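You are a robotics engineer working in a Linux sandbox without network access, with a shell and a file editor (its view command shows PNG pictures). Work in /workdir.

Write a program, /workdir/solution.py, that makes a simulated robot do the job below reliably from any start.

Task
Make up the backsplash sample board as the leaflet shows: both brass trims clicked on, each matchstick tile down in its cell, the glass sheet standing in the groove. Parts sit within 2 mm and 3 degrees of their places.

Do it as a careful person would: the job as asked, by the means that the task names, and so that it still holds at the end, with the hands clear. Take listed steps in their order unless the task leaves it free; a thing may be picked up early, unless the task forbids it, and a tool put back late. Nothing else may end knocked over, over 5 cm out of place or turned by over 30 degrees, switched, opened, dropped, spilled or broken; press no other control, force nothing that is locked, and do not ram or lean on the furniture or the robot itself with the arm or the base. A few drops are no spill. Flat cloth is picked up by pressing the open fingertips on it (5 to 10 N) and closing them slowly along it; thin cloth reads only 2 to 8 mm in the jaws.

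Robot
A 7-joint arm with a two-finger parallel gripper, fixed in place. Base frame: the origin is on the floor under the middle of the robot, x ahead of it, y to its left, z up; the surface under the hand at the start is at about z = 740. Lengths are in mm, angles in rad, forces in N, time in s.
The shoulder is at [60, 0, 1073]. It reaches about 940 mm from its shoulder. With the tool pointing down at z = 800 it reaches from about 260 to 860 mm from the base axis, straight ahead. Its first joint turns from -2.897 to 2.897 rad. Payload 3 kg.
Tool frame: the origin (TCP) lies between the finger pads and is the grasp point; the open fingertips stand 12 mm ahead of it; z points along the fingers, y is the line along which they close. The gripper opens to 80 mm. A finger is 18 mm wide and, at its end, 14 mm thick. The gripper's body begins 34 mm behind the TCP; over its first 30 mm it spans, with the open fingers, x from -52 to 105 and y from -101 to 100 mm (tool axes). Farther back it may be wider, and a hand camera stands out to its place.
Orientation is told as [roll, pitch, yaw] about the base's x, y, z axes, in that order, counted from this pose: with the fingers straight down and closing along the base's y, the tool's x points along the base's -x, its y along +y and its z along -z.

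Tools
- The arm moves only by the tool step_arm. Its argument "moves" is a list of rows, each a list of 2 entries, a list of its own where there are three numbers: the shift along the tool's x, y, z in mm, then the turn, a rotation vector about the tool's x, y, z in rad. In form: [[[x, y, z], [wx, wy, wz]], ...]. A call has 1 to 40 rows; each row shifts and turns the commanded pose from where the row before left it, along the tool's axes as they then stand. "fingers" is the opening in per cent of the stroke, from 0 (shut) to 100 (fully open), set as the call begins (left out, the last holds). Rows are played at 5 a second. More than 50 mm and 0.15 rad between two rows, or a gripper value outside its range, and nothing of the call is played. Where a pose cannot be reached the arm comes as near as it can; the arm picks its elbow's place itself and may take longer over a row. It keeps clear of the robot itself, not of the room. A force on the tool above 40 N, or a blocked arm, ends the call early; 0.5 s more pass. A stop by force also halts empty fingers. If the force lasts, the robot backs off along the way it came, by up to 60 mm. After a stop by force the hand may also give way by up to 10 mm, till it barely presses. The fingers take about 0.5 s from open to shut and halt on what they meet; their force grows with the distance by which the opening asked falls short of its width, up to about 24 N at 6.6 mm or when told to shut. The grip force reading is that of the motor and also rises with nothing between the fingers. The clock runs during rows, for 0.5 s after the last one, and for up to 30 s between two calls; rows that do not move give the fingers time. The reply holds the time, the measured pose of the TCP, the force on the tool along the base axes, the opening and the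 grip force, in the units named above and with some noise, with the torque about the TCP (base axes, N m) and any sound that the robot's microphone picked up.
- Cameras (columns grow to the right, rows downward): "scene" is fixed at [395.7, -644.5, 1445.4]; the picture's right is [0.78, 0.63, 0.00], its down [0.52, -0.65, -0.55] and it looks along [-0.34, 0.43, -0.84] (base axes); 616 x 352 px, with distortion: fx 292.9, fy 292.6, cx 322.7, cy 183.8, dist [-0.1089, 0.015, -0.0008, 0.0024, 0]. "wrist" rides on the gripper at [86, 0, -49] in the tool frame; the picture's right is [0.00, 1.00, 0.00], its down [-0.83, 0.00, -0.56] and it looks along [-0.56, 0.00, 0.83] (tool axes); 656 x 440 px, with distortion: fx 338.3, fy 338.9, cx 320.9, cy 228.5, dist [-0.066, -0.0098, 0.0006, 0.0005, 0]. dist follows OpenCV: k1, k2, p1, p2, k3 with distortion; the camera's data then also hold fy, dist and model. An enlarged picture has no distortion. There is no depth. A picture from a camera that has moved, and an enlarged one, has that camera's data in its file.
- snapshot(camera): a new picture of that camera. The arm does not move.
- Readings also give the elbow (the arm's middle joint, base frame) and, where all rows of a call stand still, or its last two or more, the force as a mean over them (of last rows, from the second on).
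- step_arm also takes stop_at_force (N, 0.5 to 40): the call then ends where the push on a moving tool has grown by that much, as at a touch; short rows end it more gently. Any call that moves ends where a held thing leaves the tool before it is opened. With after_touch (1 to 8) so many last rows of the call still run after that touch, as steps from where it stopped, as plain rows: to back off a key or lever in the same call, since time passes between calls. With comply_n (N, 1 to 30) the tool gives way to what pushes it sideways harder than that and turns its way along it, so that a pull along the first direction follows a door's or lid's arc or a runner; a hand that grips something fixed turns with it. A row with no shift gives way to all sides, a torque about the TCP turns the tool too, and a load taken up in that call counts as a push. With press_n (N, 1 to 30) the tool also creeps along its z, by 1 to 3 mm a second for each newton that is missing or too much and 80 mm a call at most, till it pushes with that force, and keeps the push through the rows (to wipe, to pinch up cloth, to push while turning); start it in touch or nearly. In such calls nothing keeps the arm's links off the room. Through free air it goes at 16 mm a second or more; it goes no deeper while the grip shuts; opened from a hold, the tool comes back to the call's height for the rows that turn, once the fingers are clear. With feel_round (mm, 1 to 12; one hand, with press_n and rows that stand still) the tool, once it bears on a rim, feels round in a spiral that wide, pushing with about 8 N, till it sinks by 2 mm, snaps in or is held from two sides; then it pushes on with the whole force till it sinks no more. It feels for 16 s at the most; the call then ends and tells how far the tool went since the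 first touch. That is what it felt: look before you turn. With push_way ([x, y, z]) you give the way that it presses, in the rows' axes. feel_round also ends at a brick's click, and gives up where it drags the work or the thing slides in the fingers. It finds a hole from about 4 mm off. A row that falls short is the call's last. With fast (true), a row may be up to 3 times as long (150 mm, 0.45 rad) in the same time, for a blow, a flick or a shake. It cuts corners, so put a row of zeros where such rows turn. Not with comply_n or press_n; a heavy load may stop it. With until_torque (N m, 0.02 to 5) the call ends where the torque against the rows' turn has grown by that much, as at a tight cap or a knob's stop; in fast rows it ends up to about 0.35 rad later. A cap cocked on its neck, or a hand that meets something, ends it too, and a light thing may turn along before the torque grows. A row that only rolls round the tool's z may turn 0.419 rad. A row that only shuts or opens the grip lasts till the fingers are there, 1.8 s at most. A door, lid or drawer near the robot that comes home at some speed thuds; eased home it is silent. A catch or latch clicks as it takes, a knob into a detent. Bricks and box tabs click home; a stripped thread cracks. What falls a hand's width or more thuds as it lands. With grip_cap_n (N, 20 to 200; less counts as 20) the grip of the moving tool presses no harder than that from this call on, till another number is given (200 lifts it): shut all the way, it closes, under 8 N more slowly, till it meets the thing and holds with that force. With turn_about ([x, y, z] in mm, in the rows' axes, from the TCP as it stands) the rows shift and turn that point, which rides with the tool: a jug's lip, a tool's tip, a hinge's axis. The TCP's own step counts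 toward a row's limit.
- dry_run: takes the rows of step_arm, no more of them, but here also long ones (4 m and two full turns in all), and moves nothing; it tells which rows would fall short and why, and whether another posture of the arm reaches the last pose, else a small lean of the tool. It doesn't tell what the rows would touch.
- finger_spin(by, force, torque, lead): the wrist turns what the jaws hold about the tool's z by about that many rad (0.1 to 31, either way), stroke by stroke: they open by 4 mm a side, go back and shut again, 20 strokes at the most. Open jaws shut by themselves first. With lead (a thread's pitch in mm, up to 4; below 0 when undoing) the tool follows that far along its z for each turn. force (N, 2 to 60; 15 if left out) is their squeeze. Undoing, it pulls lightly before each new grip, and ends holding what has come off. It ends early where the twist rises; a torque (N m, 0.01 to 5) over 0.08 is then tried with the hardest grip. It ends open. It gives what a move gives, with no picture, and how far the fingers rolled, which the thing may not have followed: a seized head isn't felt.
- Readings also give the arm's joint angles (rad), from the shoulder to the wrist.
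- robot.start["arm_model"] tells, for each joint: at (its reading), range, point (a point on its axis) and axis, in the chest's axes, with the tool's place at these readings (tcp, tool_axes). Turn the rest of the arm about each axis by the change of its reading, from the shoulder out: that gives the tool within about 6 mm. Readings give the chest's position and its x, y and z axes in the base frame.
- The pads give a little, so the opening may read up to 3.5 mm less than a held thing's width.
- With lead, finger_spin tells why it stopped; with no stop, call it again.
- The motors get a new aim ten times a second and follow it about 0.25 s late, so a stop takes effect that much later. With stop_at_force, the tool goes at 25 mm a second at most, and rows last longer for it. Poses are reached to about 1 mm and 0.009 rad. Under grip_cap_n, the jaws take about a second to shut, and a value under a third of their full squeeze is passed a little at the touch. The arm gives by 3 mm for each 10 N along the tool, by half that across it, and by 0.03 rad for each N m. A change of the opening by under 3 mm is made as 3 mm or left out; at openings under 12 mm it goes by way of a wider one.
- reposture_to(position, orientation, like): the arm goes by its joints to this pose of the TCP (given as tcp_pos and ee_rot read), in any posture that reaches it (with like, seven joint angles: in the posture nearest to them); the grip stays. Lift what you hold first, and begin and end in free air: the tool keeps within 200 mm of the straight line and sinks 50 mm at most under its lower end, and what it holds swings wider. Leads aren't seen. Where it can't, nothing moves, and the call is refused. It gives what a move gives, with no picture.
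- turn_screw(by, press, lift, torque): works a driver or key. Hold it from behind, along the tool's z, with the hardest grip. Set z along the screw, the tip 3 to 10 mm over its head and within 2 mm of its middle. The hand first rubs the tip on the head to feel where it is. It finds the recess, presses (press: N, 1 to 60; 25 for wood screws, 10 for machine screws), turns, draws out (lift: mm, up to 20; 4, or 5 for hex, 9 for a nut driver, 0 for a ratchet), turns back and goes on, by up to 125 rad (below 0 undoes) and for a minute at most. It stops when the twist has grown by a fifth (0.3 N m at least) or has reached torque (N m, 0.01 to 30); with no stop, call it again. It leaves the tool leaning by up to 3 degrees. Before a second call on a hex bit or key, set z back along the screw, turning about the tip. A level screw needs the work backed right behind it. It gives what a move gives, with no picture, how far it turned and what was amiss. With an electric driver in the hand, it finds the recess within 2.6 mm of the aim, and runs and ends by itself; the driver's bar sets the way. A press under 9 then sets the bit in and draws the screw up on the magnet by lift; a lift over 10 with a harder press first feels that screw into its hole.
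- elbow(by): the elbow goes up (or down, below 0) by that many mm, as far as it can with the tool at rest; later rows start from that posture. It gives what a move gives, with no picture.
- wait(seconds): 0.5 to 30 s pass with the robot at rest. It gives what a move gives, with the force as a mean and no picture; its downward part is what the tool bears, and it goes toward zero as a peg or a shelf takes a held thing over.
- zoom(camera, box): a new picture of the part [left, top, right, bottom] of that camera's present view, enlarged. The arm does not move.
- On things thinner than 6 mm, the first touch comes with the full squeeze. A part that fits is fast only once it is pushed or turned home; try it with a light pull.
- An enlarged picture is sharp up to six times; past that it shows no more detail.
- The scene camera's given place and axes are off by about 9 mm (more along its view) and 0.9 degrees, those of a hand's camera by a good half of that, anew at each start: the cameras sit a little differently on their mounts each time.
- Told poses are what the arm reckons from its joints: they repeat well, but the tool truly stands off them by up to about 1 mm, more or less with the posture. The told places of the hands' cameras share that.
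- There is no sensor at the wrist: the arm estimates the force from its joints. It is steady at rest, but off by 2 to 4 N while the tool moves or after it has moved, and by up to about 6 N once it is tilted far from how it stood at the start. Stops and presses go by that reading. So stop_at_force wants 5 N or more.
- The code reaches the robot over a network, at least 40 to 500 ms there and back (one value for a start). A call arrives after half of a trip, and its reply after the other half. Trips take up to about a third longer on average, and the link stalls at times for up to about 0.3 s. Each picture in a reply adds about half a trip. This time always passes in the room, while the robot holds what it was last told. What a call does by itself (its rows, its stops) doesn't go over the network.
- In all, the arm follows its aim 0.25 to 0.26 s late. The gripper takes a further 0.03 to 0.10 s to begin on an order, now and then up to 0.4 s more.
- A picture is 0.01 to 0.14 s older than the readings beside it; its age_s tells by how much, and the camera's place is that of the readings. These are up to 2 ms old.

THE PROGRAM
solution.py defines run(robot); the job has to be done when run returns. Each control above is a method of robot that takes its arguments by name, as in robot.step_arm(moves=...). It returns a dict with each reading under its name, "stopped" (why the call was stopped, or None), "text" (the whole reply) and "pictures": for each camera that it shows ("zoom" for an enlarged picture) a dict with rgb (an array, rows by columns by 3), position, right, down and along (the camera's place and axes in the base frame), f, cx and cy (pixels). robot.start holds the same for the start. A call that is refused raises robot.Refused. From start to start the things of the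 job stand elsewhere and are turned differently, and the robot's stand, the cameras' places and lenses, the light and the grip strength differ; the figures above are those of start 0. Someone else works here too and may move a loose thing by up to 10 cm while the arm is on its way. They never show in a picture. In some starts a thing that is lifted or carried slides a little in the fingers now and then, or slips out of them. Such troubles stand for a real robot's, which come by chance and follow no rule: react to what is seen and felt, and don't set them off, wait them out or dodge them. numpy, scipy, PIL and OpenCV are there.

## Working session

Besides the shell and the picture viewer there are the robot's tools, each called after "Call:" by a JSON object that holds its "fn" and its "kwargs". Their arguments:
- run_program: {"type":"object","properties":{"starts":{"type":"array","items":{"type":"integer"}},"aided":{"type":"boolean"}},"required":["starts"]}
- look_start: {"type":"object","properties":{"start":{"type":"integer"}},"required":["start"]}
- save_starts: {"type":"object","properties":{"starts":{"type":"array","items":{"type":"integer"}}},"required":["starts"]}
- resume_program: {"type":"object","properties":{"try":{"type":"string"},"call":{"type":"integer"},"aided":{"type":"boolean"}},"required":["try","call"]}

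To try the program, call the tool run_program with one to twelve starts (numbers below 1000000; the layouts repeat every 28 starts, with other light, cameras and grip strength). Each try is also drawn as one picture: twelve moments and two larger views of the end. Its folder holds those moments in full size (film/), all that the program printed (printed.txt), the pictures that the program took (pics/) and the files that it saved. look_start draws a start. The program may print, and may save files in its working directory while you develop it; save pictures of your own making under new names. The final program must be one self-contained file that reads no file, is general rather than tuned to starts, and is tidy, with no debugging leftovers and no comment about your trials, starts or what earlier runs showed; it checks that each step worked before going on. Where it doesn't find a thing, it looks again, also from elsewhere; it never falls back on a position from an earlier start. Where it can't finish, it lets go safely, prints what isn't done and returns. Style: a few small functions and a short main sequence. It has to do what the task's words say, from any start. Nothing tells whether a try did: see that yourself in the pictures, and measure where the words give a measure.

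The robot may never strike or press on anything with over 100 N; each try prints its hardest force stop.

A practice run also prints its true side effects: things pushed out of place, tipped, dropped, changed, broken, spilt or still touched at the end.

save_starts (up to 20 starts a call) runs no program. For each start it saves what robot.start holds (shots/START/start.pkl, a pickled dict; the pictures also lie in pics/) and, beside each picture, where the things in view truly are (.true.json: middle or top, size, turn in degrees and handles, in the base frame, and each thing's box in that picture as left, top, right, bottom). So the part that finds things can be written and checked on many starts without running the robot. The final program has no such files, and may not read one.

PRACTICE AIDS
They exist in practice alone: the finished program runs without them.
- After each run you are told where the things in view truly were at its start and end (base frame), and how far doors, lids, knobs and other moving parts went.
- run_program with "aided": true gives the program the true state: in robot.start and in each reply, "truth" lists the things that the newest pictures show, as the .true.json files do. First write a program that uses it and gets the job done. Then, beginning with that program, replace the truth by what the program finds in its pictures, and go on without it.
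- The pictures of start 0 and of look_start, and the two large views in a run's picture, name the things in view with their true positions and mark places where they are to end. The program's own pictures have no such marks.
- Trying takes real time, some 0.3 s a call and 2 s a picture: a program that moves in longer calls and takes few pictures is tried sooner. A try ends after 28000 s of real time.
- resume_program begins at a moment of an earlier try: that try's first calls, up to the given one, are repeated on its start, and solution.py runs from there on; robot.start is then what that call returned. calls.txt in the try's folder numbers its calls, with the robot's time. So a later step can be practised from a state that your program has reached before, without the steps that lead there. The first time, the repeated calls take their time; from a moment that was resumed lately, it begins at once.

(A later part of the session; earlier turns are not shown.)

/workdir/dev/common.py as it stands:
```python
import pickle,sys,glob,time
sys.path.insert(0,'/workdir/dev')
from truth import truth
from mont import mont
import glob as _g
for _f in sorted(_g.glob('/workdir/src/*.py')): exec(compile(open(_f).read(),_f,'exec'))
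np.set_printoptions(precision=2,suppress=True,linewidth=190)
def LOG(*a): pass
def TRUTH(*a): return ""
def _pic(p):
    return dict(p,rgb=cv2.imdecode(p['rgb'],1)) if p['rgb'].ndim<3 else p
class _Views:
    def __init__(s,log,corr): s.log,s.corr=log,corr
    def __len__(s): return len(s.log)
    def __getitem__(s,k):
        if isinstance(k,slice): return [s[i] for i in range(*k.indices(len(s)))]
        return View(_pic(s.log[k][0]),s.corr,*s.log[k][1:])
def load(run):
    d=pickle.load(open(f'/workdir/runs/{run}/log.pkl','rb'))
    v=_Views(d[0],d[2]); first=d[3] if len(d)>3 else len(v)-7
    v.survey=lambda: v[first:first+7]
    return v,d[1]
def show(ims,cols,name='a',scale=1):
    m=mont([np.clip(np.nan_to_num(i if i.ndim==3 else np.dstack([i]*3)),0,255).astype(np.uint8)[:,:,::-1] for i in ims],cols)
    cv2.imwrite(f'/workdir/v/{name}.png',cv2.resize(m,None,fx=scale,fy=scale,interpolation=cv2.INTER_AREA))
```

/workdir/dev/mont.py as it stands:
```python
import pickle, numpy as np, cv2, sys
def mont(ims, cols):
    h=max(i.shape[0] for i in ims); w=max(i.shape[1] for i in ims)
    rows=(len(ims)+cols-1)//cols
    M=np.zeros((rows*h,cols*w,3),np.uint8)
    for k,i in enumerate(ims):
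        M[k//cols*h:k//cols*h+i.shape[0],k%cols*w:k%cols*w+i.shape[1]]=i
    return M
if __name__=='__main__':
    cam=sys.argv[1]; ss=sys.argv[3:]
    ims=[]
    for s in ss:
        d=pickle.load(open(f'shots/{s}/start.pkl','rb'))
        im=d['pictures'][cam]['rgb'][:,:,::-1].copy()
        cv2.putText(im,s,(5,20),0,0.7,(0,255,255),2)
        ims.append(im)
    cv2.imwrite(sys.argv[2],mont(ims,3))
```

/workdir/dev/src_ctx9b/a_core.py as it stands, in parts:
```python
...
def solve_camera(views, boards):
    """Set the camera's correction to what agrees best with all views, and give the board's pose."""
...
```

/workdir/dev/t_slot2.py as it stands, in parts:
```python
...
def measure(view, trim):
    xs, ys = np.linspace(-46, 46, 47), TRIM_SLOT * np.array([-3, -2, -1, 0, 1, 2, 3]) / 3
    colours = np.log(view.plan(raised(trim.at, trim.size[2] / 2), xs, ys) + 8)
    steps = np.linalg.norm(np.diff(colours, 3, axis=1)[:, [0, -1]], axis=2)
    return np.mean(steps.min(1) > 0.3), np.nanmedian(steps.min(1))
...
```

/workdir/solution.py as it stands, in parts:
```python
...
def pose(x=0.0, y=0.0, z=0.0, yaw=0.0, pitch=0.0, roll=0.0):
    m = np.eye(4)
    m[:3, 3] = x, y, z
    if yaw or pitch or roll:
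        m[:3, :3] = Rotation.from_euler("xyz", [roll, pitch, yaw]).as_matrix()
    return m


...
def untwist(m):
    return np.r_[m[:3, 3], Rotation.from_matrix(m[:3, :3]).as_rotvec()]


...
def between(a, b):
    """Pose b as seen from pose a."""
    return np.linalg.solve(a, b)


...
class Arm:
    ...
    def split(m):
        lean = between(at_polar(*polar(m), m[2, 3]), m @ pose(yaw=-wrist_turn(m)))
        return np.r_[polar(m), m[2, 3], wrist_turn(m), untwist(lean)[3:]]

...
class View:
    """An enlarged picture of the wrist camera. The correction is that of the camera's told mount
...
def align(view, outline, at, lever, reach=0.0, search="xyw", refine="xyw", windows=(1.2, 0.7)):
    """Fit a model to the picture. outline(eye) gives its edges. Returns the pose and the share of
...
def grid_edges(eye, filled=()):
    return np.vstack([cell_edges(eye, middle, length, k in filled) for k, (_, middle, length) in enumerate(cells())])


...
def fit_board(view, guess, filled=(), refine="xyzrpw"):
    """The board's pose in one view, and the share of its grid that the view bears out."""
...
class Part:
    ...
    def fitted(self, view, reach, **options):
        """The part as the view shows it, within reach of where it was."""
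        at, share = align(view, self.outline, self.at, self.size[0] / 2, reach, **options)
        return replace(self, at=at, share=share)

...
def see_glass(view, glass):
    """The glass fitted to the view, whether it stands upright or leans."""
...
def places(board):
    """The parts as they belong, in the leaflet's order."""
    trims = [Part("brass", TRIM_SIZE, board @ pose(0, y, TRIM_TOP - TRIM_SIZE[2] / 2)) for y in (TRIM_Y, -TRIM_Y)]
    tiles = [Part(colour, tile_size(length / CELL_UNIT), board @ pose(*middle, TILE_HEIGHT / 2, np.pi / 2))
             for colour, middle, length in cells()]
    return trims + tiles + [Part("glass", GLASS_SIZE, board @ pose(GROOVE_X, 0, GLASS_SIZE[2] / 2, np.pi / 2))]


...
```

View /workdir/v/a.png

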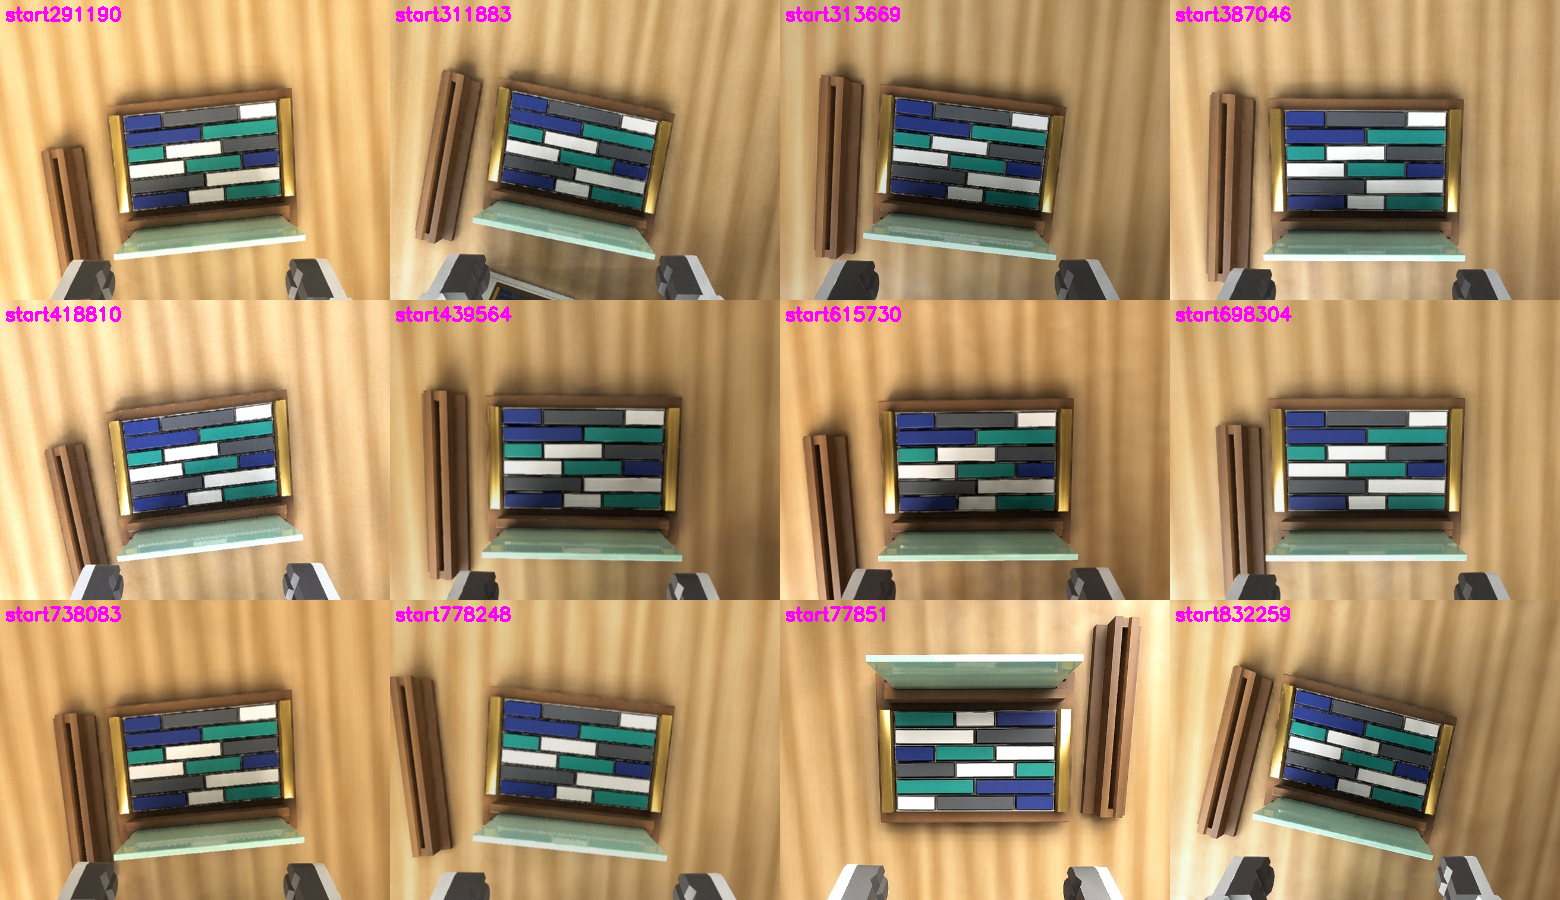

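```bash
cd /workdir && python - <<'EOF'
import glob,json,cv2,numpy as np,sys
sys.path.insert(0,'dev')
from mont import mont
for s in (313669,387046):
    d=f'runs/048_start{s}'
    calls=[l.split() for l in open(d+'/calls.txt')]
    names=''.join({'step_arm':'s','zoom':'Z','dry_run':'d','reposture_to':'R'}[c[3]] for c in calls)
    print(s,names)
for d in sorted(glob.glob('runs/048_start*')): print(d, open(d+'/calls.txt').read().split('\n')[-2])
EOF
cp solution.py dev/final_048.py; cat dev/truth.py | head -20
```

```text
313669 sZsZsZsZsZsZsZsZsZsZsZsZsZsZsZsRdsZsssZsZssssssssdsZsssZsZssssssssdsZsssZsZssssssssZdsZsssZsZssssssssZdsZsssZsZssssssssZdssZsssZsZssssssssZdsZsssZsZssssssssZdsZsssZsZsZssssssssZdsZsssZsZssssssssZdsZsssZsZssssssssZdsZsssZsZssssssssZdsZsssZsZssssssssZdsZsssZsZssssssssZdsZsssZsZssssssssZdsZsssZssdssZdssZsssZsZssssssssZdsZsssZsZssssssssZdsZsssZsZssssssssZdsZsssZsZssssssssZdsZdsZsZdsssssssssssZdsZ
387046 sZsZsZsZsZsZsZsZsZsZsZsZsZsZsZdsZsssZsZsssssssssRdsZsssdsZdsZsssZsZssssssssdsZsssZsZssssssssZdsZsssZsssssRdsZdsZsssZsZssssssssZdsZsssZsZssssssssZdsZsssZsZssssssssZdsZsssZsZssssssssZdsZsssZsZssssssssZdsZsssZsZssssssssZdsZsssZsZssssssssZdsZsssZsZssssssssZdsZsssZsZssssssssZdsZsssZsZssssssssZdsZsssZsZssssssssZdsZsssZsZssssssssZdsZsssZsZssssssssZdsZsssZsZssssssssZdsZsssZsZssssssssZdsZdsZsZdsssssssssssZdsZ
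runs/048_start291190 426 713.0 s zoom
runs/048_start311883 447 788.0 s zoom
runs/048_start313669 395 636.7 s zoom
runs/048_start387046 403 653.8 s zoom
runs/048_start418810 476 930.5 s zoom
runs/048_start439564 417 772.8 s zoom
runs/048_start615730 471 866.6 s zoom
runs/048_start698304 398 665.8 s zoom
runs/048_start738083 404 680.7 s zoom
runs/048_start778248 384 697.7 s zoom
runs/048_start77851 481 982.0 s zoom
runs/048_start832259 414 701.1 s zoom
import json,glob,numpy as np
def truth(s):
    out={}
    for f in sorted(glob.glob(f'/workdir/shots/{s%28}/pics/*.true.json')):
        for t in json.load(open(f))['things']:
            out[(t['name'],tuple(t.get('centre',t.get('top',()))))]=t
    return list(out.values())
```

```bash
cd /workdir && python - <<'EOF'
for s,pat in ((313669,'dsZsssZssdssZ'),(387046,'dsZsssZsssssR')):
    calls=[l.split() for l in open(f'runs/048_start{s}/calls.txt')]
    names=''.join({'step_arm':'s','zoom':'Z','dry_run':'d','reposture_to':'R'}[c[3]] for c in calls)
    i=names.index(pat)+7; print(s,calls[i-1:i+2])
EOF
cat > dev/probe.py <<'EOF'
import numpy as np
def run(robot):
    print(str(robot.start.get("text"))[:330].replace("\n", " | "), robot.start.get("stopped"))
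    found = {}
    for box in ([0, 0, 656, 440], [130, 40, 280, 400], [380, 40, 530, 400], [130, 20, 530, 130], [130, 260, 530, 400],
                [130, 40, 230, 400], [430, 40, 530, 400], [130, 300, 530, 420], [130, 0, 530, 100]):
        truth = robot.zoom(camera="wrist", box=box)["truth"]
        for t in truth["things"] if isinstance(truth, dict) else truth:
            if "centre" in t and t["name"] in ("glass sheet", "edge trim", "sample board"):
                found[t["name"], tuple(t["centre"])] = t
    for t in found.values():
        print(t["name"], t["centre"], t["yaw"], t["tilt"])
EOF
cp dev/probe.py solution.py
```

```text
313669 [['292', '463.8', 's', 'zoom'], ['293', '465.3', 's', 'step_arm'], ['294', '466.9', 's', 'step_arm']]
387046 [['100', '186.3', 's', 'zoom'], ['101', '188.3', 's', 'step_arm'], ['102', '192.1', 's', 'step_arm']]
```

Call:
{"fn": "resume_program", "kwargs": {"try": "048_start313669", "call": 293, "aided": true}}

```text
start 313669: the program ran to its end; ended at 466 s after 9 calls; force stops 0; side effects: none; picture: runs/049_start313669/film.png
truly, at the start (base frame, mm): medium matchstick tile middle [626.0, 222.0, 745.0], turned -16.0 degrees; short matchstick tile middle [443.0, -314.0, 745.0], turned -46.0 degrees; medium matchstick tile middle [569.0, 296.0, 745.0], turned 72.0 degrees; long matchstick tile middle [369.0, 2.0, 745.0], turned 94.0 degrees; long matchstick tile middle [728.0, 396.0, 745.0], turned -61.0 degrees; short matchstick tile middle [641.0, 365.0, 745.0], turned 31.0 degrees; medium matchstick tile middle [632.0, -377.0, 745.0], turned 80.0 degrees; medium matchstick tile middle [813.0, -268.0, 745.0], turned -43.0 degrees; medium matchstick tile middle [323.0, 515.0, 745.0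], turned -140.0 degrees; medium matchstick tile middle [522.0, 467.0, 745.0], turned 51.0 degrees; short matchstick tile middle [360.0, 241.0, 745.0], turned 4.0 degrees; long matchstick tile middle [701.0, 121.0, 745.0], turned -127.0 degrees; long matchstick tile middle [688.0, -41.0, 745.0], turned -106.0 degrees; short matchstick tile middle [697.0, -222.0, 745.0], turned 167.0 degrees; long matchstick tile middle [573.0, -275.0, 745.0], turned 150.0 degrees; short matchstick tile middle [403.0, -144.0, 745.0], turned 88.0 degrees
truly, at the end (base frame, mm): medium matchstick tile middle [542.0, 63.0, 766.0], turned -90.0 degrees; short matchstick tile middle [443.0, -314.0, 745.0], turned -46.0 degrees; medium matchstick tile middle [579.0, -15.0, 766.0], turned 90.0 degrees; long matchstick tile middle [560.0, 102.0, 766.0], turned 90.0 degrees; long matchstick tile middle [560.0, -2.0, 766.0], turned -90.0 degrees; short matchstick tile middle [542.0, 128.0, 766.0], turned 90.0 degrees; medium matchstick tile middle [579.0, 115.0, 766.0], turned 90.0 degrees; medium matchstick tile middle [522.0, 37.0, 766.0], turned -90.0 degrees; medium matchstick tile middle [523.0, 115.0, 766.0], turned 90.0 degrees; medium matchstick tile middle [541.0, -15.0, 766.0], turned 90.0 degrees; short matchstick tile middle [522.0, -28.0, 766.0], turned -90.0 degrees; long matchstick tile middle [503.0, 102.0, 766.0], turned -90.0 degrees; long matchstick tile middle [679.0, -38.0, 745.0], turned -104.0 degrees; short matchstick tile middle [580.0, 50.0, 766.0], turned -90.0 degrees; long matchstick tile middle [573.0, -275.0, 745.0], turned 150.0 degrees; short matchstick tile middle [403.0, -144.0, 745.0], turned 88.0 degrees
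t: 465.3 | tcp_pos: [665.9, -35.2, 809.3] | ee_rot: [-0.002, 0.003, -1.812] | force: [0.8, -1.2, 1.3] | torque: [0.27, 0.12, 0.03] | width: 0.0 | grasp_force: 25.9 | joint angles: [0.045, 0.576, -0.103, 1.993, 0.108, 0.578, 1.681] | elbow: [301.0, 3.1, 1292.8] | joints allow a turn about the tool's z of: [0.873, -6.109] | chest position: [0.1, 0.0, stopped in row 5: the held thing left the tool; the commanded pose is now the measured one
```

Call:
{"fn": "resume_program", "kwargs": {"try": "048_start387046", "call": 101, "aided": true}}

```text
start 387046: the program ran to its end; ended at 189 s after 9 calls; force stops 0; side effects: bs tile14 is still touched; picture: runs/050_start387046/film.png
truly, at the start (base frame, mm): medium matchstick tile middle [715.0, 136.0, 745.0], turned 120.0 degrees; short matchstick tile middle [475.0, -276.0, 745.0], turned -71.0 degrees; medium matchstick tile middle [428.0, 361.0, 745.0], turned 2.0 degrees; long matchstick tile middle [588.0, -339.0, 745.0], turned 96.0 degrees; long matchstick tile middle [677.0, 480.0, 745.0], turned 12.0 degrees; short matchstick tile middle [575.0, 428.0, 745.0], turned -22.0 degrees; medium matchstick tile middle [508.0, -406.0, 745.0], turned 130.0 degrees; medium matchstick tile middle [383.0, -208.0, 745.0], turned 94.0 degrees; medium matchstick tile middle [526.0, 367.0, 745.0], turned 172.0 degrees; medium matchstick tile middle [482.0, 483.0, 745.0], turned 167.0 degrees; short matchstick tile middle [392.0, 228.0, 745.0], turned 3.0 degrees; long matchstick tile middle [699.0, 276.0, 745.0], turned -57.0 degrees; long matchstick tile middle [735.0, -272.0, 745.0], turned 85.0 degrees; short matchstick tile middle [336.0, -53.0, 745.0], turned -125.0 degrees; long matchstick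 tile middle [678.0, -461.0, 745.0], turned -135.0 degrees; short matchstick tile middle [319.0, -361.0, 745.0], turned 145.0 degrees
truly, at the end (base frame, mm): medium matchstick tile middle [580.0, 65.0, 766.0], turned 90.0 degrees; short matchstick tile middle [475.0, -276.0, 745.0], turned -71.0 degrees; long matchstick tile middle [588.0, -339.0, 745.0], turned 96.0 degrees; long matchstick tile middle [677.0, 480.0, 745.0], turned 12.0 degrees; short matchstick tile middle [575.0, 428.0, 745.0], turned -22.0 degrees; medium matchstick tile middle [508.0, -406.0, 745.0], turned 130.0 degrees; medium matchstick tile middle [383.0, -208.0, 745.0], turned 94.0 degrees; short matchstick tile middle [392.0, 228.0, 745.0], turned 3.0 degrees; long matchstick tile middle [699.0, 276.0, 745.0], turned -57.0 degrees; long matchstick tile middle [735.0, -272.0, 745.0], turned 85.0 degrees; short matchstick tile middle [371.0, -49.0, 800.0], turned -120.0 degrees; long matchstick tile middle [678.0, -461.0, 745.0], turned -135.0 degrees; short matchstick tile middle [319.0, -361.0, 745.0], turned 145.0 degrees; glass sheet middle [568.0, -193.0, 793.0], turned -5.0 degrees; edge trim middle [532.0, -115.0, 767.0], turned 90.0 degrees; edge trim middle [532.0, 114.0, 767.0], turned -90.0 degrees
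t: 188.3 | tcp_pos: [371.6, -48.8, 810.6] | ee_rot: [0.005, 0.004, 2.604] | force: [0.3, -1.7, -1.7] | torque: [0.08, 0.01, -0.09] | width: 46.8 | grasp_force: 43.9 | joint angles: [-1.33, -1.721, 1.796, 2.847, 1.827, 1.646, -3.646] | elbow: [64.1, 320.0, 1007.0] | out of reach, approached as far as the arm can: row 6 (row 6: joint 2, 7 at its en None
```

Call:
{"fn": "resume_program", "kwargs": {"try": "048_start77851", "call": 481, "aided": true}}

```text
start 77851: the program ran to its end; ended at 986 s after 9 calls; force stops 0; side effects: none; picture: runs/051_start77851/film.png
truly, at the start (base frame, mm): medium matchstick tile middle [175.0, 739.0, 745.0], turned 72.0 degrees; short matchstick tile middle [826.0, 347.0, 745.0], turned -135.0 degrees; medium matchstick tile middle [367.0, 647.0, 745.0], turned 47.0 degrees; long matchstick tile middle [450.0, 228.0, 745.0], turned 68.0 degrees; long matchstick tile middle [151.0, 535.0, 745.0], turned 19.0 degrees; short matchstick tile middle [505.0, 713.0, 745.0], turned -142.0 degrees; medium matchstick tile middle [598.0, 27.0, 745.0], turned 55.0 degrees; medium matchstick tile middle [875.0, 266.0, 745.0], turned 69.0 degrees; medium matchstick tile middle [217.0, 667.0, 745.0], turned 139.0 degrees; medium matchstick tile middle [583.0, 599.0, 745.0], turned -82.0 degrees; short matchstick tile middle [308.0, 550.0, 745.0], turned 74.0 degrees; long matchstick tile middle [461.0, 760.0, 745.0], turned 48.0 degrees; long matchstick tile middle [703.0, 279.0, 745.0], turned 50.0 degrees; short matchstick tile middle [578.0, 157.0, 745.0], turned 127.0 degrees; long matchstick tile middle [749.0, 217.0, 745.0], turned 71.0 degrees; short matchstick tile middle [825.0, 145.0, 745.0], turned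 87.0 degrees
truly, at the end (base frame, mm): medium matchstick tile middle [506.0, 527.0, 766.0], turned -45.0 degrees; short matchstick tile middle [430.0, 469.0, 766.0], turned -46.0 degrees; medium matchstick tile middle [598.0, 435.0, 766.0], turned -45.0 degrees; long matchstick tile middle [501.0, 504.0, 766.0], turned 135.0 degrees; long matchstick tile middle [484.0, 413.0, 766.0], turned -45.0 degrees; short matchstick tile middle [539.0, 358.0, 766.0], turned 135.0 degrees; medium matchstick tile middle [515.0, 464.0, 766.0], turned 135.0 degrees; medium matchstick tile middle [520.0, 431.0, 766.0], turned 135.0 degrees; medium matchstick tile middle [466.0, 486.0, 766.0], turned 135.0 degrees; medium matchstick tile middle [570.0, 408.0, 766.0], turned -45.0 degrees; short matchstick tile middle [566.0, 385.0, 766.0], turned -45.0 degrees; long matchstick tile middle [461.0, 464.0, 766.0], turned -45.0 degrees; long matchstick tile middle [534.0, 390.0, 766.0], turned 135.0 degrees; short matchstick tile middle [552.0, 481.0, 766.0], turned 135.0 degrees; long matchstick tile middle [575.0, 431.0, 766.0], turned 135.0 degrees; short matchstick tile middle [469.0, 509.0, 766.0], turned 135.0 degrees
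1.16 times; it has an f, cx and cy of its own None
```

Call:
{"fn": "resume_program", "kwargs": {"try": "048_start615730", "call": 471, "aided": true}}

```text
start 615730: the program ran to its end; ended at 868 s after 9 calls; force stops 0; side effects: none; picture: runs/052_start615730/film.png
truly, at the start (base frame, mm): medium matchstick tile middle [590.0, 392.0, 745.0], turned -67.0 degrees; short matchstick tile middle [458.0, 0.0, 745.0], turned -46.0 degrees; medium matchstick tile middle [616.0, 274.0, 745.0], turned 110.0 degrees; long matchstick tile middle [766.0, -277.0, 745.0], turned 175.0 degrees; long matchstick tile middle [353.0, 185.0, 745.0], turned 135.0 degrees; short matchstick tile middle [719.0, 180.0, 745.0], turned -53.0 degrees; medium matchstick tile middle [512.0, -344.0, 745.0], turned -22.0 degrees; medium matchstick tile middle [657.0, -350.0, 745.0], turned -176.0 degrees; medium matchstick tile middle [606.0, 188.0, 745.0], turned 33.0 degrees; medium matchstick tile middle [763.0, 444.0, 745.0], turned -67.0 degrees; short matchstick tile middle [476.0, 282.0, 745.0], turned -35.0 degrees; long matchstick tile middle [416.0, 85.0, 745.0], turned 133.0 degrees; long matchstick tile middle [440.0, -189.0, 745.0], turned 99.0 degrees; short matchstick tile middle [582.0, -430.0, 745.0], turned -138.0 degrees; long matchstick tile middle [802.0, -361.0, 745.0], turned -150.0 degrees; short matchstick tile middle [428.0, -401.0, 745.0], turned 1.0 degrees
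truly, at the end (base frame, mm): medium matchstick tile middle [629.0, 65.0, 766.0], turned -90.0 degrees; short matchstick tile middle [535.0, 78.0, 766.0], turned -90.0 degrees; medium matchstick tile middle [629.0, -65.0, 766.0], turned 90.0 degrees; long matchstick tile middle [610.0, 52.0, 766.0], turned -90.0 degrees; long matchstick tile middle [611.0, -52.0, 766.0], turned 90.0 degrees; short matchstick tile middle [534.0, -78.0, 766.0], turned -89.0 degrees; medium matchstick tile middle [591.0, 13.0, 766.0], turned 90.0 degrees; medium matchstick tile middle [592.0, -65.0, 766.0], turned -90.0 degrees; medium matchstick tile middle [573.0, 65.0, 766.0], turned 90.0 degrees; medium matchstick tile middle [573.0, -13.0, 766.0], turned -90.0 degrees; short matchstick tile middle [573.0, -78.0, 766.0], turned -90.0 degrees; long matchstick tile middle [553.0, 52.0, 766.0], turned 90.0 degrees; long matchstick tile middle [553.0, -52.0, 766.0], turned 90.0 degrees; short matchstick tile middle [629.0, 0.0, 766.0], turned -90.0 degrees; long matchstick tile middle [535.0, 0.0, 766.0], turned -91.0 degrees; short matchstick tile middle [592.0, 78.0, 766.0], turned 90.0 degrees
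1.16 times; it has an f, cx and cy of its own None
```

```bash
cd /workdir && cp dev/final_048.py solution.py && md5sum solution.py
```

```text
0d802338dc8465adea79bc8c6573a993  solution.py
```

```bash
cd /workdir && cat > dev/probe.py <<'EOF'
import numpy as np
def run(robot):
    found = {}
    for turn in (0.7, 0.12, -0.82, -0.7, -0.12):
        n = int(np.ceil(abs(turn) / 0.12))
        robot.step_arm(moves=[[[0, 0, 0], [turn / n, 0, 0]]] * n)
        truth = robot.zoom(camera="wrist", box=[0, 0, 656, 440])["truth"]
        for t in truth["things"] if isinstance(truth, dict) else truth:
            if "centre" in t and t["name"] in ("glass sheet", "edge trim", "sample board"):
                found[t["name"], tuple(t["centre"])] = t
    for t in found.values():
        print(t["name"], t["centre"], t["yaw"], t["tilt"])
EOF
cp dev/probe.py solution.py
```

```text
(no output)
```

Call:
{"fn": "resume_program", "kwargs": {"try": "048_start615730", "call": 471, "aided": true}}

```text
start 615730: the program ran to its end; ended at 875 s after 10 calls; force stops 0; side effects: none; picture: runs/053_start615730/film.png
truly, at the start (base frame, mm): medium matchstick tile middle [590.0, 392.0, 745.0], turned -67.0 degrees; short matchstick tile middle [458.0, 0.0, 745.0], turned -46.0 degrees; medium matchstick tile middle [616.0, 274.0, 745.0], turned 110.0 degrees; long matchstick tile middle [766.0, -277.0, 745.0], turned 175.0 degrees; long matchstick tile middle [353.0, 185.0, 745.0], turned 135.0 degrees; short matchstick tile middle [719.0, 180.0, 745.0], turned -53.0 degrees; medium matchstick tile middle [512.0, -344.0, 745.0], turned -22.0 degrees; medium matchstick tile middle [657.0, -350.0, 745.0], turned -176.0 degrees; medium matchstick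 tile middle [606.0, 188.0, 745.0], turned 33.0 degrees; medium matchstick tile middle [763.0, 444.0, 745.0], turned -67.0 degrees; short matchstick tile middle [476.0, 282.0, 745.0], turned -35.0 degrees; long matchstick tile middle [416.0, 85.0, 745.0], turned 133.0 degrees; long matchstick tile middle [440.0, -189.0, 745.0], turned 99.0 degrees; short matchstick tile middle [582.0, -430.0, 745.0], turned -138.0 degrees; long matchstick tile middle [802.0, -361.0, 745.0], turned -150.0 degrees; short matchstick tile middle [428.0, -401.0, 745.0], turned 1.0 degrees
truly, at the end (base frame, mm): medium matchstick tile middle [629.0, 65.0, 766.0], turned -90.0 degrees; short matchstick tile middle [535.0, 78.0, 766.0], turned -90.0 degrees; medium matchstick tile middle [629.0, -65.0, 766.0], turned 90.0 degrees; long matchstick tile middle [610.0, 52.0, 766.0], turned -90.0 degrees; long matchstick tile middle [611.0, -52.0, 766.0], turned 90.0 degrees; short matchstick tile middle [534.0, -78.0, 766.0], turned -89.0 degrees; medium matchstick tile middle [591.0, 13.0, 766.0], turned 90.0 degrees; medium matchstick tile middle [592.0, -65.0, 766.0], turned -90.0 degrees; medium matchstick tile middle [573.0, 65.0, 766.0], turned 90.0 degrees; medium matchstick tile middle [573.0, -13.0, 766.0], turned -90.0 degrees; short matchstick tile middle [573.0, -78.0, 766.0], turned -90.0 degrees; long matchstick tile middle [553.0, 52.0, 766.0], turned 90.0 degrees; long matchstick tile middle [553.0, -52.0, 766.0], turned 90.0 degrees; short matchstick tile middle [629.0, 0.0, 766.0], turned -90.0 degrees; long matchstick tile middle [535.0, 0.0, 766.0], turned -91.0 degrees; short matchstick tile middle [592.0, 78.0, 766.0], turned 90.0 degrees
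```

Call:
{"fn": "resume_program", "kwargs": {"try": "048_start77851", "call": 481, "aided": true}}

```text
start 77851: the program ran to its end; ended at 993 s after 10 calls; force stops 0; side effects: none; picture: runs/054_start77851/film.png
truly, at the start (base frame, mm): medium matchstick tile middle [175.0, 739.0, 745.0], turned 72.0 degrees; short matchstick tile middle [826.0, 347.0, 745.0], turned -135.0 degrees; medium matchstick tile middle [367.0, 647.0, 745.0], turned 47.0 degrees; long matchstick tile middle [450.0, 228.0, 745.0], turned 68.0 degrees; long matchstick tile middle [151.0, 535.0, 745.0], turned 19.0 degrees; short matchstick tile middle [505.0, 713.0, 745.0], turned -142.0 degrees; medium matchstick tile middle [598.0, 27.0, 745.0], turned 55.0 degrees; medium matchstick tile middle [875.0, 266.0, 745.0], turned 69.0 degrees; medium matchstick tile middle [217.0, 667.0, 745.0], turned 139.0 degrees; medium matchstick tile middle [583.0, 599.0, 745.0], turned -82.0 degrees; short matchstick tile middle [308.0, 550.0, 745.0], turned 74.0 degrees; long matchstick tile middle [461.0, 760.0, 745.0], turned 48.0 degrees; long matchstick tile middle [703.0, 279.0, 745.0], turned 50.0 degrees; short matchstick tile middle [578.0, 157.0, 745.0], turned 127.0 degrees; long matchstick tile middle [749.0, 217.0, 745.0], turned 71.0 degrees; short matchstick tile middle [825.0, 145.0, 745.0], turned 87.0 degrees
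truly, at the end (base frame, mm): medium matchstick tile middle [506.0, 527.0, 766.0], turned -45.0 degrees; short matchstick tile middle [430.0, 469.0, 766.0], turned -46.0 degrees; medium matchstick tile middle [598.0, 435.0, 766.0], turned -45.0 degrees; long matchstick tile middle [501.0, 504.0, 766.0], turned 135.0 degrees; long matchstick tile middle [484.0, 413.0, 766.0], turned -45.0 degrees; short matchstick tile middle [539.0, 358.0, 766.0], turned 135.0 degrees; medium matchstick tile middle [515.0, 464.0, 766.0], turned 135.0 degrees; medium matchstick tile middle [520.0, 431.0, 766.0], turned 135.0 degrees; medium matchstick tile middle [466.0, 486.0, 766.0], turned 135.0 degrees; medium matchstick tile middle [570.0, 408.0, 766.0], turned -45.0 degrees; short matchstick tile middle [566.0, 385.0, 766.0], turned -45.0 degrees; long matchstick tile middle [461.0, 464.0, 766.0], turned -45.0 degrees; long matchstick tile middle [534.0, 390.0, 766.0], turned 135.0 degrees; short matchstick tile middle [552.0, 481.0, 766.0], turned 135.0 degrees; long matchstick tile middle [575.0, 431.0, 766.0], turned 135.0 degrees; short matchstick tile middle [469.0, 509.0, 766.0], turned 135.0 degrees
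```

```bash
cd /workdir && cp dev/final_048.py solution.py && md5sum solution.py
```

```text
0d802338dc8465adea79bc8c6573a993  solution.py
```

```bash
cd /workdir && cat > dev/measure.py <<'EOF'
exec(open('/workdir/dev/common.py').read())
import json
def view_of(f):
    j=json.load(open(f[:-4]+'.json')); j=j.get('camera',j) if isinstance(j.get('camera'),dict) else j
    pic={k:np.array(j[k]) if isinstance(j[k],list) else j[k] for k in ('right','down','along','position','f','cx','cy')}
    pic['rgb']=cv2.imread(f)[:,:,::-1]
    return View(pic,np.zeros(7))
B={615730:(582,0,0),77851:(518.2,447.3,45),698304:(582,0,0),313669:(532,50,0),832259:(532,100,0),778248:(582,50,0),291190:(632,-50,0),311883:(632,100,0),439564:(582,0,0),418810:(582,-50,0),387046:(532,0,0),738083:(582,-50,0)}
for s,(x,y,w) in B.items():
    fs=sorted(glob.glob(f'/workdir/runs/048_start{s}/pics/*zoom.png'))
    guess=pose(x,y,761,np.radians(w)); out=[]
    for name,f in (('top',fs[-1]),('side',fs[-2])):
        v=view_of(f); b,share=fit_board(v,guess,range(16),'xyw')
        b,share=align(v,lambda e: grid_edges(e,range(16)),b,100,refine='xyzw')
        G=places(b)
        if name=='top':
            for g in G[:2]:
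                t=g.fitted(v,0.0,windows=(2.0,1.2,0.7)); e=untwist(between(g.at,t.at))
                out.append(f'trim {np.hypot(*e[:2]):.1f}mm {abs(np.degrees(e[5])):.1f}d')
        g=see_glass(v,G[-1]); e=untwist(between(G[-1].at,g.at))
        out.append(f'glass({name}) {np.round(e[:3],1)} {np.degrees(np.linalg.norm(e[3:])):.1f}d fit {g.share:.2f}/{share:.2f}')
    print(s,' | '.join(out))
EOF
python dev/measure.py; md5sum solution.py dev/final_048.py
```

```text
615730 trim 1.0mm 0.2d | trim 1.2mm 0.3d | glass(top) [-0.8  0.2 -7.8] 0.6d fit 0.95/0.71 | glass(side) [ 2.1 -6.9  1.7] 5.2d fit 0.59/0.62
77851 trim 1.9mm 0.2d | trim 0.8mm 0.2d | glass(top) [ 0.8  0.5 -3.4] 0.4d fit 1.00/0.86 | glass(side) [ 0.  -0.9 -3.6] 0.5d fit 1.00/0.80
698304 trim 0.7mm 1.7d | trim 1.5mm 0.1d | glass(top) [-0.4 -1.1 -4.6] 0.3d fit 0.98/0.78 | glass(side) [-0.3 -1.8 -3.9] 0.5d fit 1.00/0.80
313669 trim 0.5mm 0.0d | trim 1.1mm 0.1d | glass(top) [ 0.6 -0.1  0.9] 0.3d fit 0.97/0.92 | glass(side) [ 0.7 -0.5 -0. ] 0.2d fit 0.98/0.86
832259 trim 0.5mm 0.3d | trim 0.2mm 0.0d | glass(top) [-0.4  0.5  0.7] 0.3d fit 1.00/0.82 | glass(side) [-0.6  0.1 -0. ] 0.3d fit 0.98/0.81
778248 trim 0.9mm 0.7d | trim 0.9mm 1.6d | glass(top) [-6.1  4.5 -1.5] 3.0d fit 0.48/0.44 | glass(side) [2.4 3.5 0.8] 5.7d fit 0.45/0.49
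291190 trim 0.4mm 0.4d | trim 0.7mm 0.0d | glass(top) [0.  0.1 1.5] 0.4d fit 0.97/0.83 | glass(side) [-0.5 -0.6 -1.5] 0.4d fit 1.00/0.79
311883 trim 1.1mm 0.7d | trim 0.4mm 0.1d | glass(top) [-0.4  0.1  1.1] 0.6d fit 0.98/0.82 | glass(side) [-0.1  0.   0.4] 0.4d fit 1.00/0.72
439564 trim 0.5mm 0.3d | trim 1.2mm 0.0d | glass(top) [0.1 2.8 0.9] 4.2d fit 0.69/0.47 | glass(side) [-2.7 -2.   0.7] 4.7d fit 0.48/0.65
418810 trim 0.8mm 0.2d | trim 1.8mm 0.0d | glass(top) [-4.5  2.2  1.1] 0.4d fit 0.86/0.73 | glass(side) [-0.1 -1.3 -3.5] 0.3d fit 1.00/0.75
387046 trim 1.0mm 0.7d | trim 1.1mm 0.3d | glass(top) [-1.  -0.2 -3.3] 0.3d fit 0.98/0.74 | glass(side) [-1.3 -1.5 -2.9] 0.2d fit 1.00/0.75
738083 trim 1.1mm 0.1d | trim 1.4mm 0.4d | glass(top) [-0.1  0.  -2.6] 0.6d fit 1.00/0.82 | glass(side) [-0.7 -0.8 -3.3] 0.5d fit 0.98/0.75
0d802338dc8465adea79bc8c6573a993  solution.py
0d802338dc8465adea79bc8c6573a993  dev/final_048.py
```

```bash
cd /workdir && python - <<'EOF'
src=open('dev/measure.py').read()
src=src.replace("def view_of(f):","def view_of(f,corr):").replace("return View(pic,np.zeros(7))","return View(pic,corr)")
src=src.replace("""out=[]
    for name""","""out=[]; corr=np.zeros(7)
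    vs=[view_of(f,corr) for f in fs[2:8]]; fits=[fit_board(v,guess) for v in vs]
    keep=[k for k,f in enumerate(fits) if f[1]>.75]
    board=solve_camera([vs[k] for k in keep],[fits[k][0] for k in keep])
    for name""")
src=src.replace("""v=view_of(f); b,share=fit_board(v,guess,range(16),'xyw')
        b,share=align(v,lambda e: grid_edges(e,range(16)),b,100,refine='xyzw')
""","""v=view_of(f,corr); fits=[(g,g.fitted(v,3.0)) for g in places(board)[2:-1]]
        d=[(f.at-g.at)[:3,3] for g,f in fits if f.share>.7]; b=pose(*np.median(d,0))@board; share=len(d)/16
""")
open('dev/measure2.py','w').write(src)
EOF
python dev/measure2.py
```

```text
615730 trim 0.0mm 0.8d | trim 0.4mm 0.1d | glass(top) [-0.1 -0.2 -0.8] 0.4d fit 0.95/1.00 | glass(side) [-0.3 -0.2 -0.6] 0.4d fit 1.00/0.56
77851 trim 0.2mm 0.5d | trim 1.0mm 0.4d | glass(top) [-0.2  0.3 -0.6] 0.3d fit 1.00/0.88 | glass(side) [ 0.2  0.2 -0.6] 0.2d fit 1.00/0.62
698304 trim 0.2mm 0.3d | trim 0.4mm 0.1d | glass(top) [-0.9 -0.5 -0.2] 0.4d fit 0.98/1.00 | glass(side) [-1.  -0.5 -0.2] 0.1d fit 1.00/0.50
313669 trim 0.7mm 0.0d | trim 0.3mm 0.1d | glass(top) [ 0.7 -0.2  0. ] 0.4d fit 0.97/0.94 | glass(side) [ 0.6 -0.5 -0.5] 0.3d fit 0.98/0.62
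832259 trim 0.4mm 0.2d | trim 0.2mm 0.1d | glass(top) [-0.7  0.3 -0.3] 0.4d fit 1.00/0.94 | glass(side) [-0.4  0.3 -0.3] 0.4d fit 0.98/0.56
778248 trim 0.3mm 0.3d | trim 0.1mm 0.1d | glass(top) [-0.5  0.2 -0. ] 0.5d fit 0.98/0.88 | glass(side) [-0.4  0.4 -0.2] 0.3d fit 1.00/0.56
291190 trim 0.6mm 0.4d | trim 0.4mm 0.2d | glass(top) [-0.2 -0.   0.1] 0.2d fit 0.97/1.00 | glass(side) [-0.4 -0.2  0. ] 0.2d fit 1.00/0.50
311883 trim 0.6mm 0.2d | trim 0.5mm 0.3d | glass(top) [ 0.7 -0.2 -0. ] 0.4d fit 0.98/1.00 | glass(side) [0.3 0.  0.2] 0.3d fit 1.00/0.62
439564 trim 0.4mm 0.1d | trim 0.3mm 0.0d | glass(top) [-0.5  0.   0.2] 0.4d fit 1.00/0.94 | glass(side) [-0.4 -0.1  0.1] 0.4d fit 1.00/0.50
418810 trim 0.4mm 0.2d | trim 0.6mm 0.1d | glass(top) [-0.2 -0.2  0.5] 0.4d fit 0.98/1.00 | glass(side) [-0.2  0.4  0.4] 0.3d fit 1.00/0.62
387046 trim 0.5mm 0.9d | trim 0.2mm 0.4d | glass(top) [-0.7 -0.6 -0.2] 0.2d fit 0.97/1.00 | glass(side) [-0.5 -0.5 -0.3] 0.1d fit 1.00/0.50
738083 trim 0.6mm 0.3d | trim 0.6mm 0.0d | glass(top) [-0.4  0.5  0.2] 0.3d fit 0.98/1.00 | glass(side) [-0.9  0.6  0.1] 0.3d fit 0.98/0.56
```

```bash
cd /workdir && python - <<'EOF'
import glob,re
for d in sorted(glob.glob('runs/048_start*')):
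    names=''.join({'step_arm':'s','zoom':'Z','dry_run':'d','reposture_to':'R'}[l.split()[3]] for l in open(d+'/calls.txt'))
    presses=[m[1] for m in re.finditer(r'ZsZs{8,}(?=(.))',names)]
    print(d[9:],''.join('pictured ' if p=='Z' else 'click ' for p in presses[:3]),'| clicks',sum(p!='Z' for p in presses),'presses',len(presses))
EOF
cmp solution.py runs/048_start738083/solution.py && echo "solution.py is the tested file"; grep -cE "LOG|TRUTH|open\(|pickle" solution.py
```

```text
start291190 click click pictured  | clicks 2 presses 18
start311883 click click pictured  | clicks 2 presses 18
start313669 click click pictured  | clicks 2 presses 18
start387046 click click pictured  | clicks 2 presses 18
start418810 click click pictured  | clicks 2 presses 18
start439564 click click pictured  | clicks 2 presses 18
start615730 click click pictured  | clicks 2 presses 18
start698304 click click pictured  | clicks 2 presses 18
start738083 click click pictured  | clicks 2 presses 18
start778248 click click pictured  | clicks 2 presses 18
start77851 click click pictured  | clicks 2 presses 18
start832259 click pictured pictured  | clicks 1 presses 18
solution.py is the tested file
0
```

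```bash
cd /workdir && python - <<'EOF'
calls=[l.split() for l in open('runs/048_start832259/calls.txt')]
names=''.join({'step_arm':'s','zoom':'Z','dry_run':'d','reposture_to':'R'}[c[3]] for c in calls)
print(names[30:140])
print(' '.join(f'{c[0]}{n}' for c,n in list(zip(calls,names))[48:110]))
EOF
```

```text
dsZsssZsZsssssssssRdsZsssZsZssssssssZdsZdsZdsZdssssssssssdsZsssZsZssssssssZdsZsssZsZssssssssZdsZsssZsZssssssss
49R 50d 51s 52Z 53s 54s 55s 56Z 57s 58Z 59s 60s 61s 62s 63s 64s 65s 66s 67Z 68d 69s 70Z 71d 72s 73Z 74d 75s 76Z 77d 78s 79s 80s 81s 82s 83s 84s 85s 86s 87s 88d 89s 90Z 91s 92s 93s 94Z 95s 96Z 97s 98s 99s 100s 101s 102s 103s 104s 105Z 106d 107s 108Z 109s 110s
```

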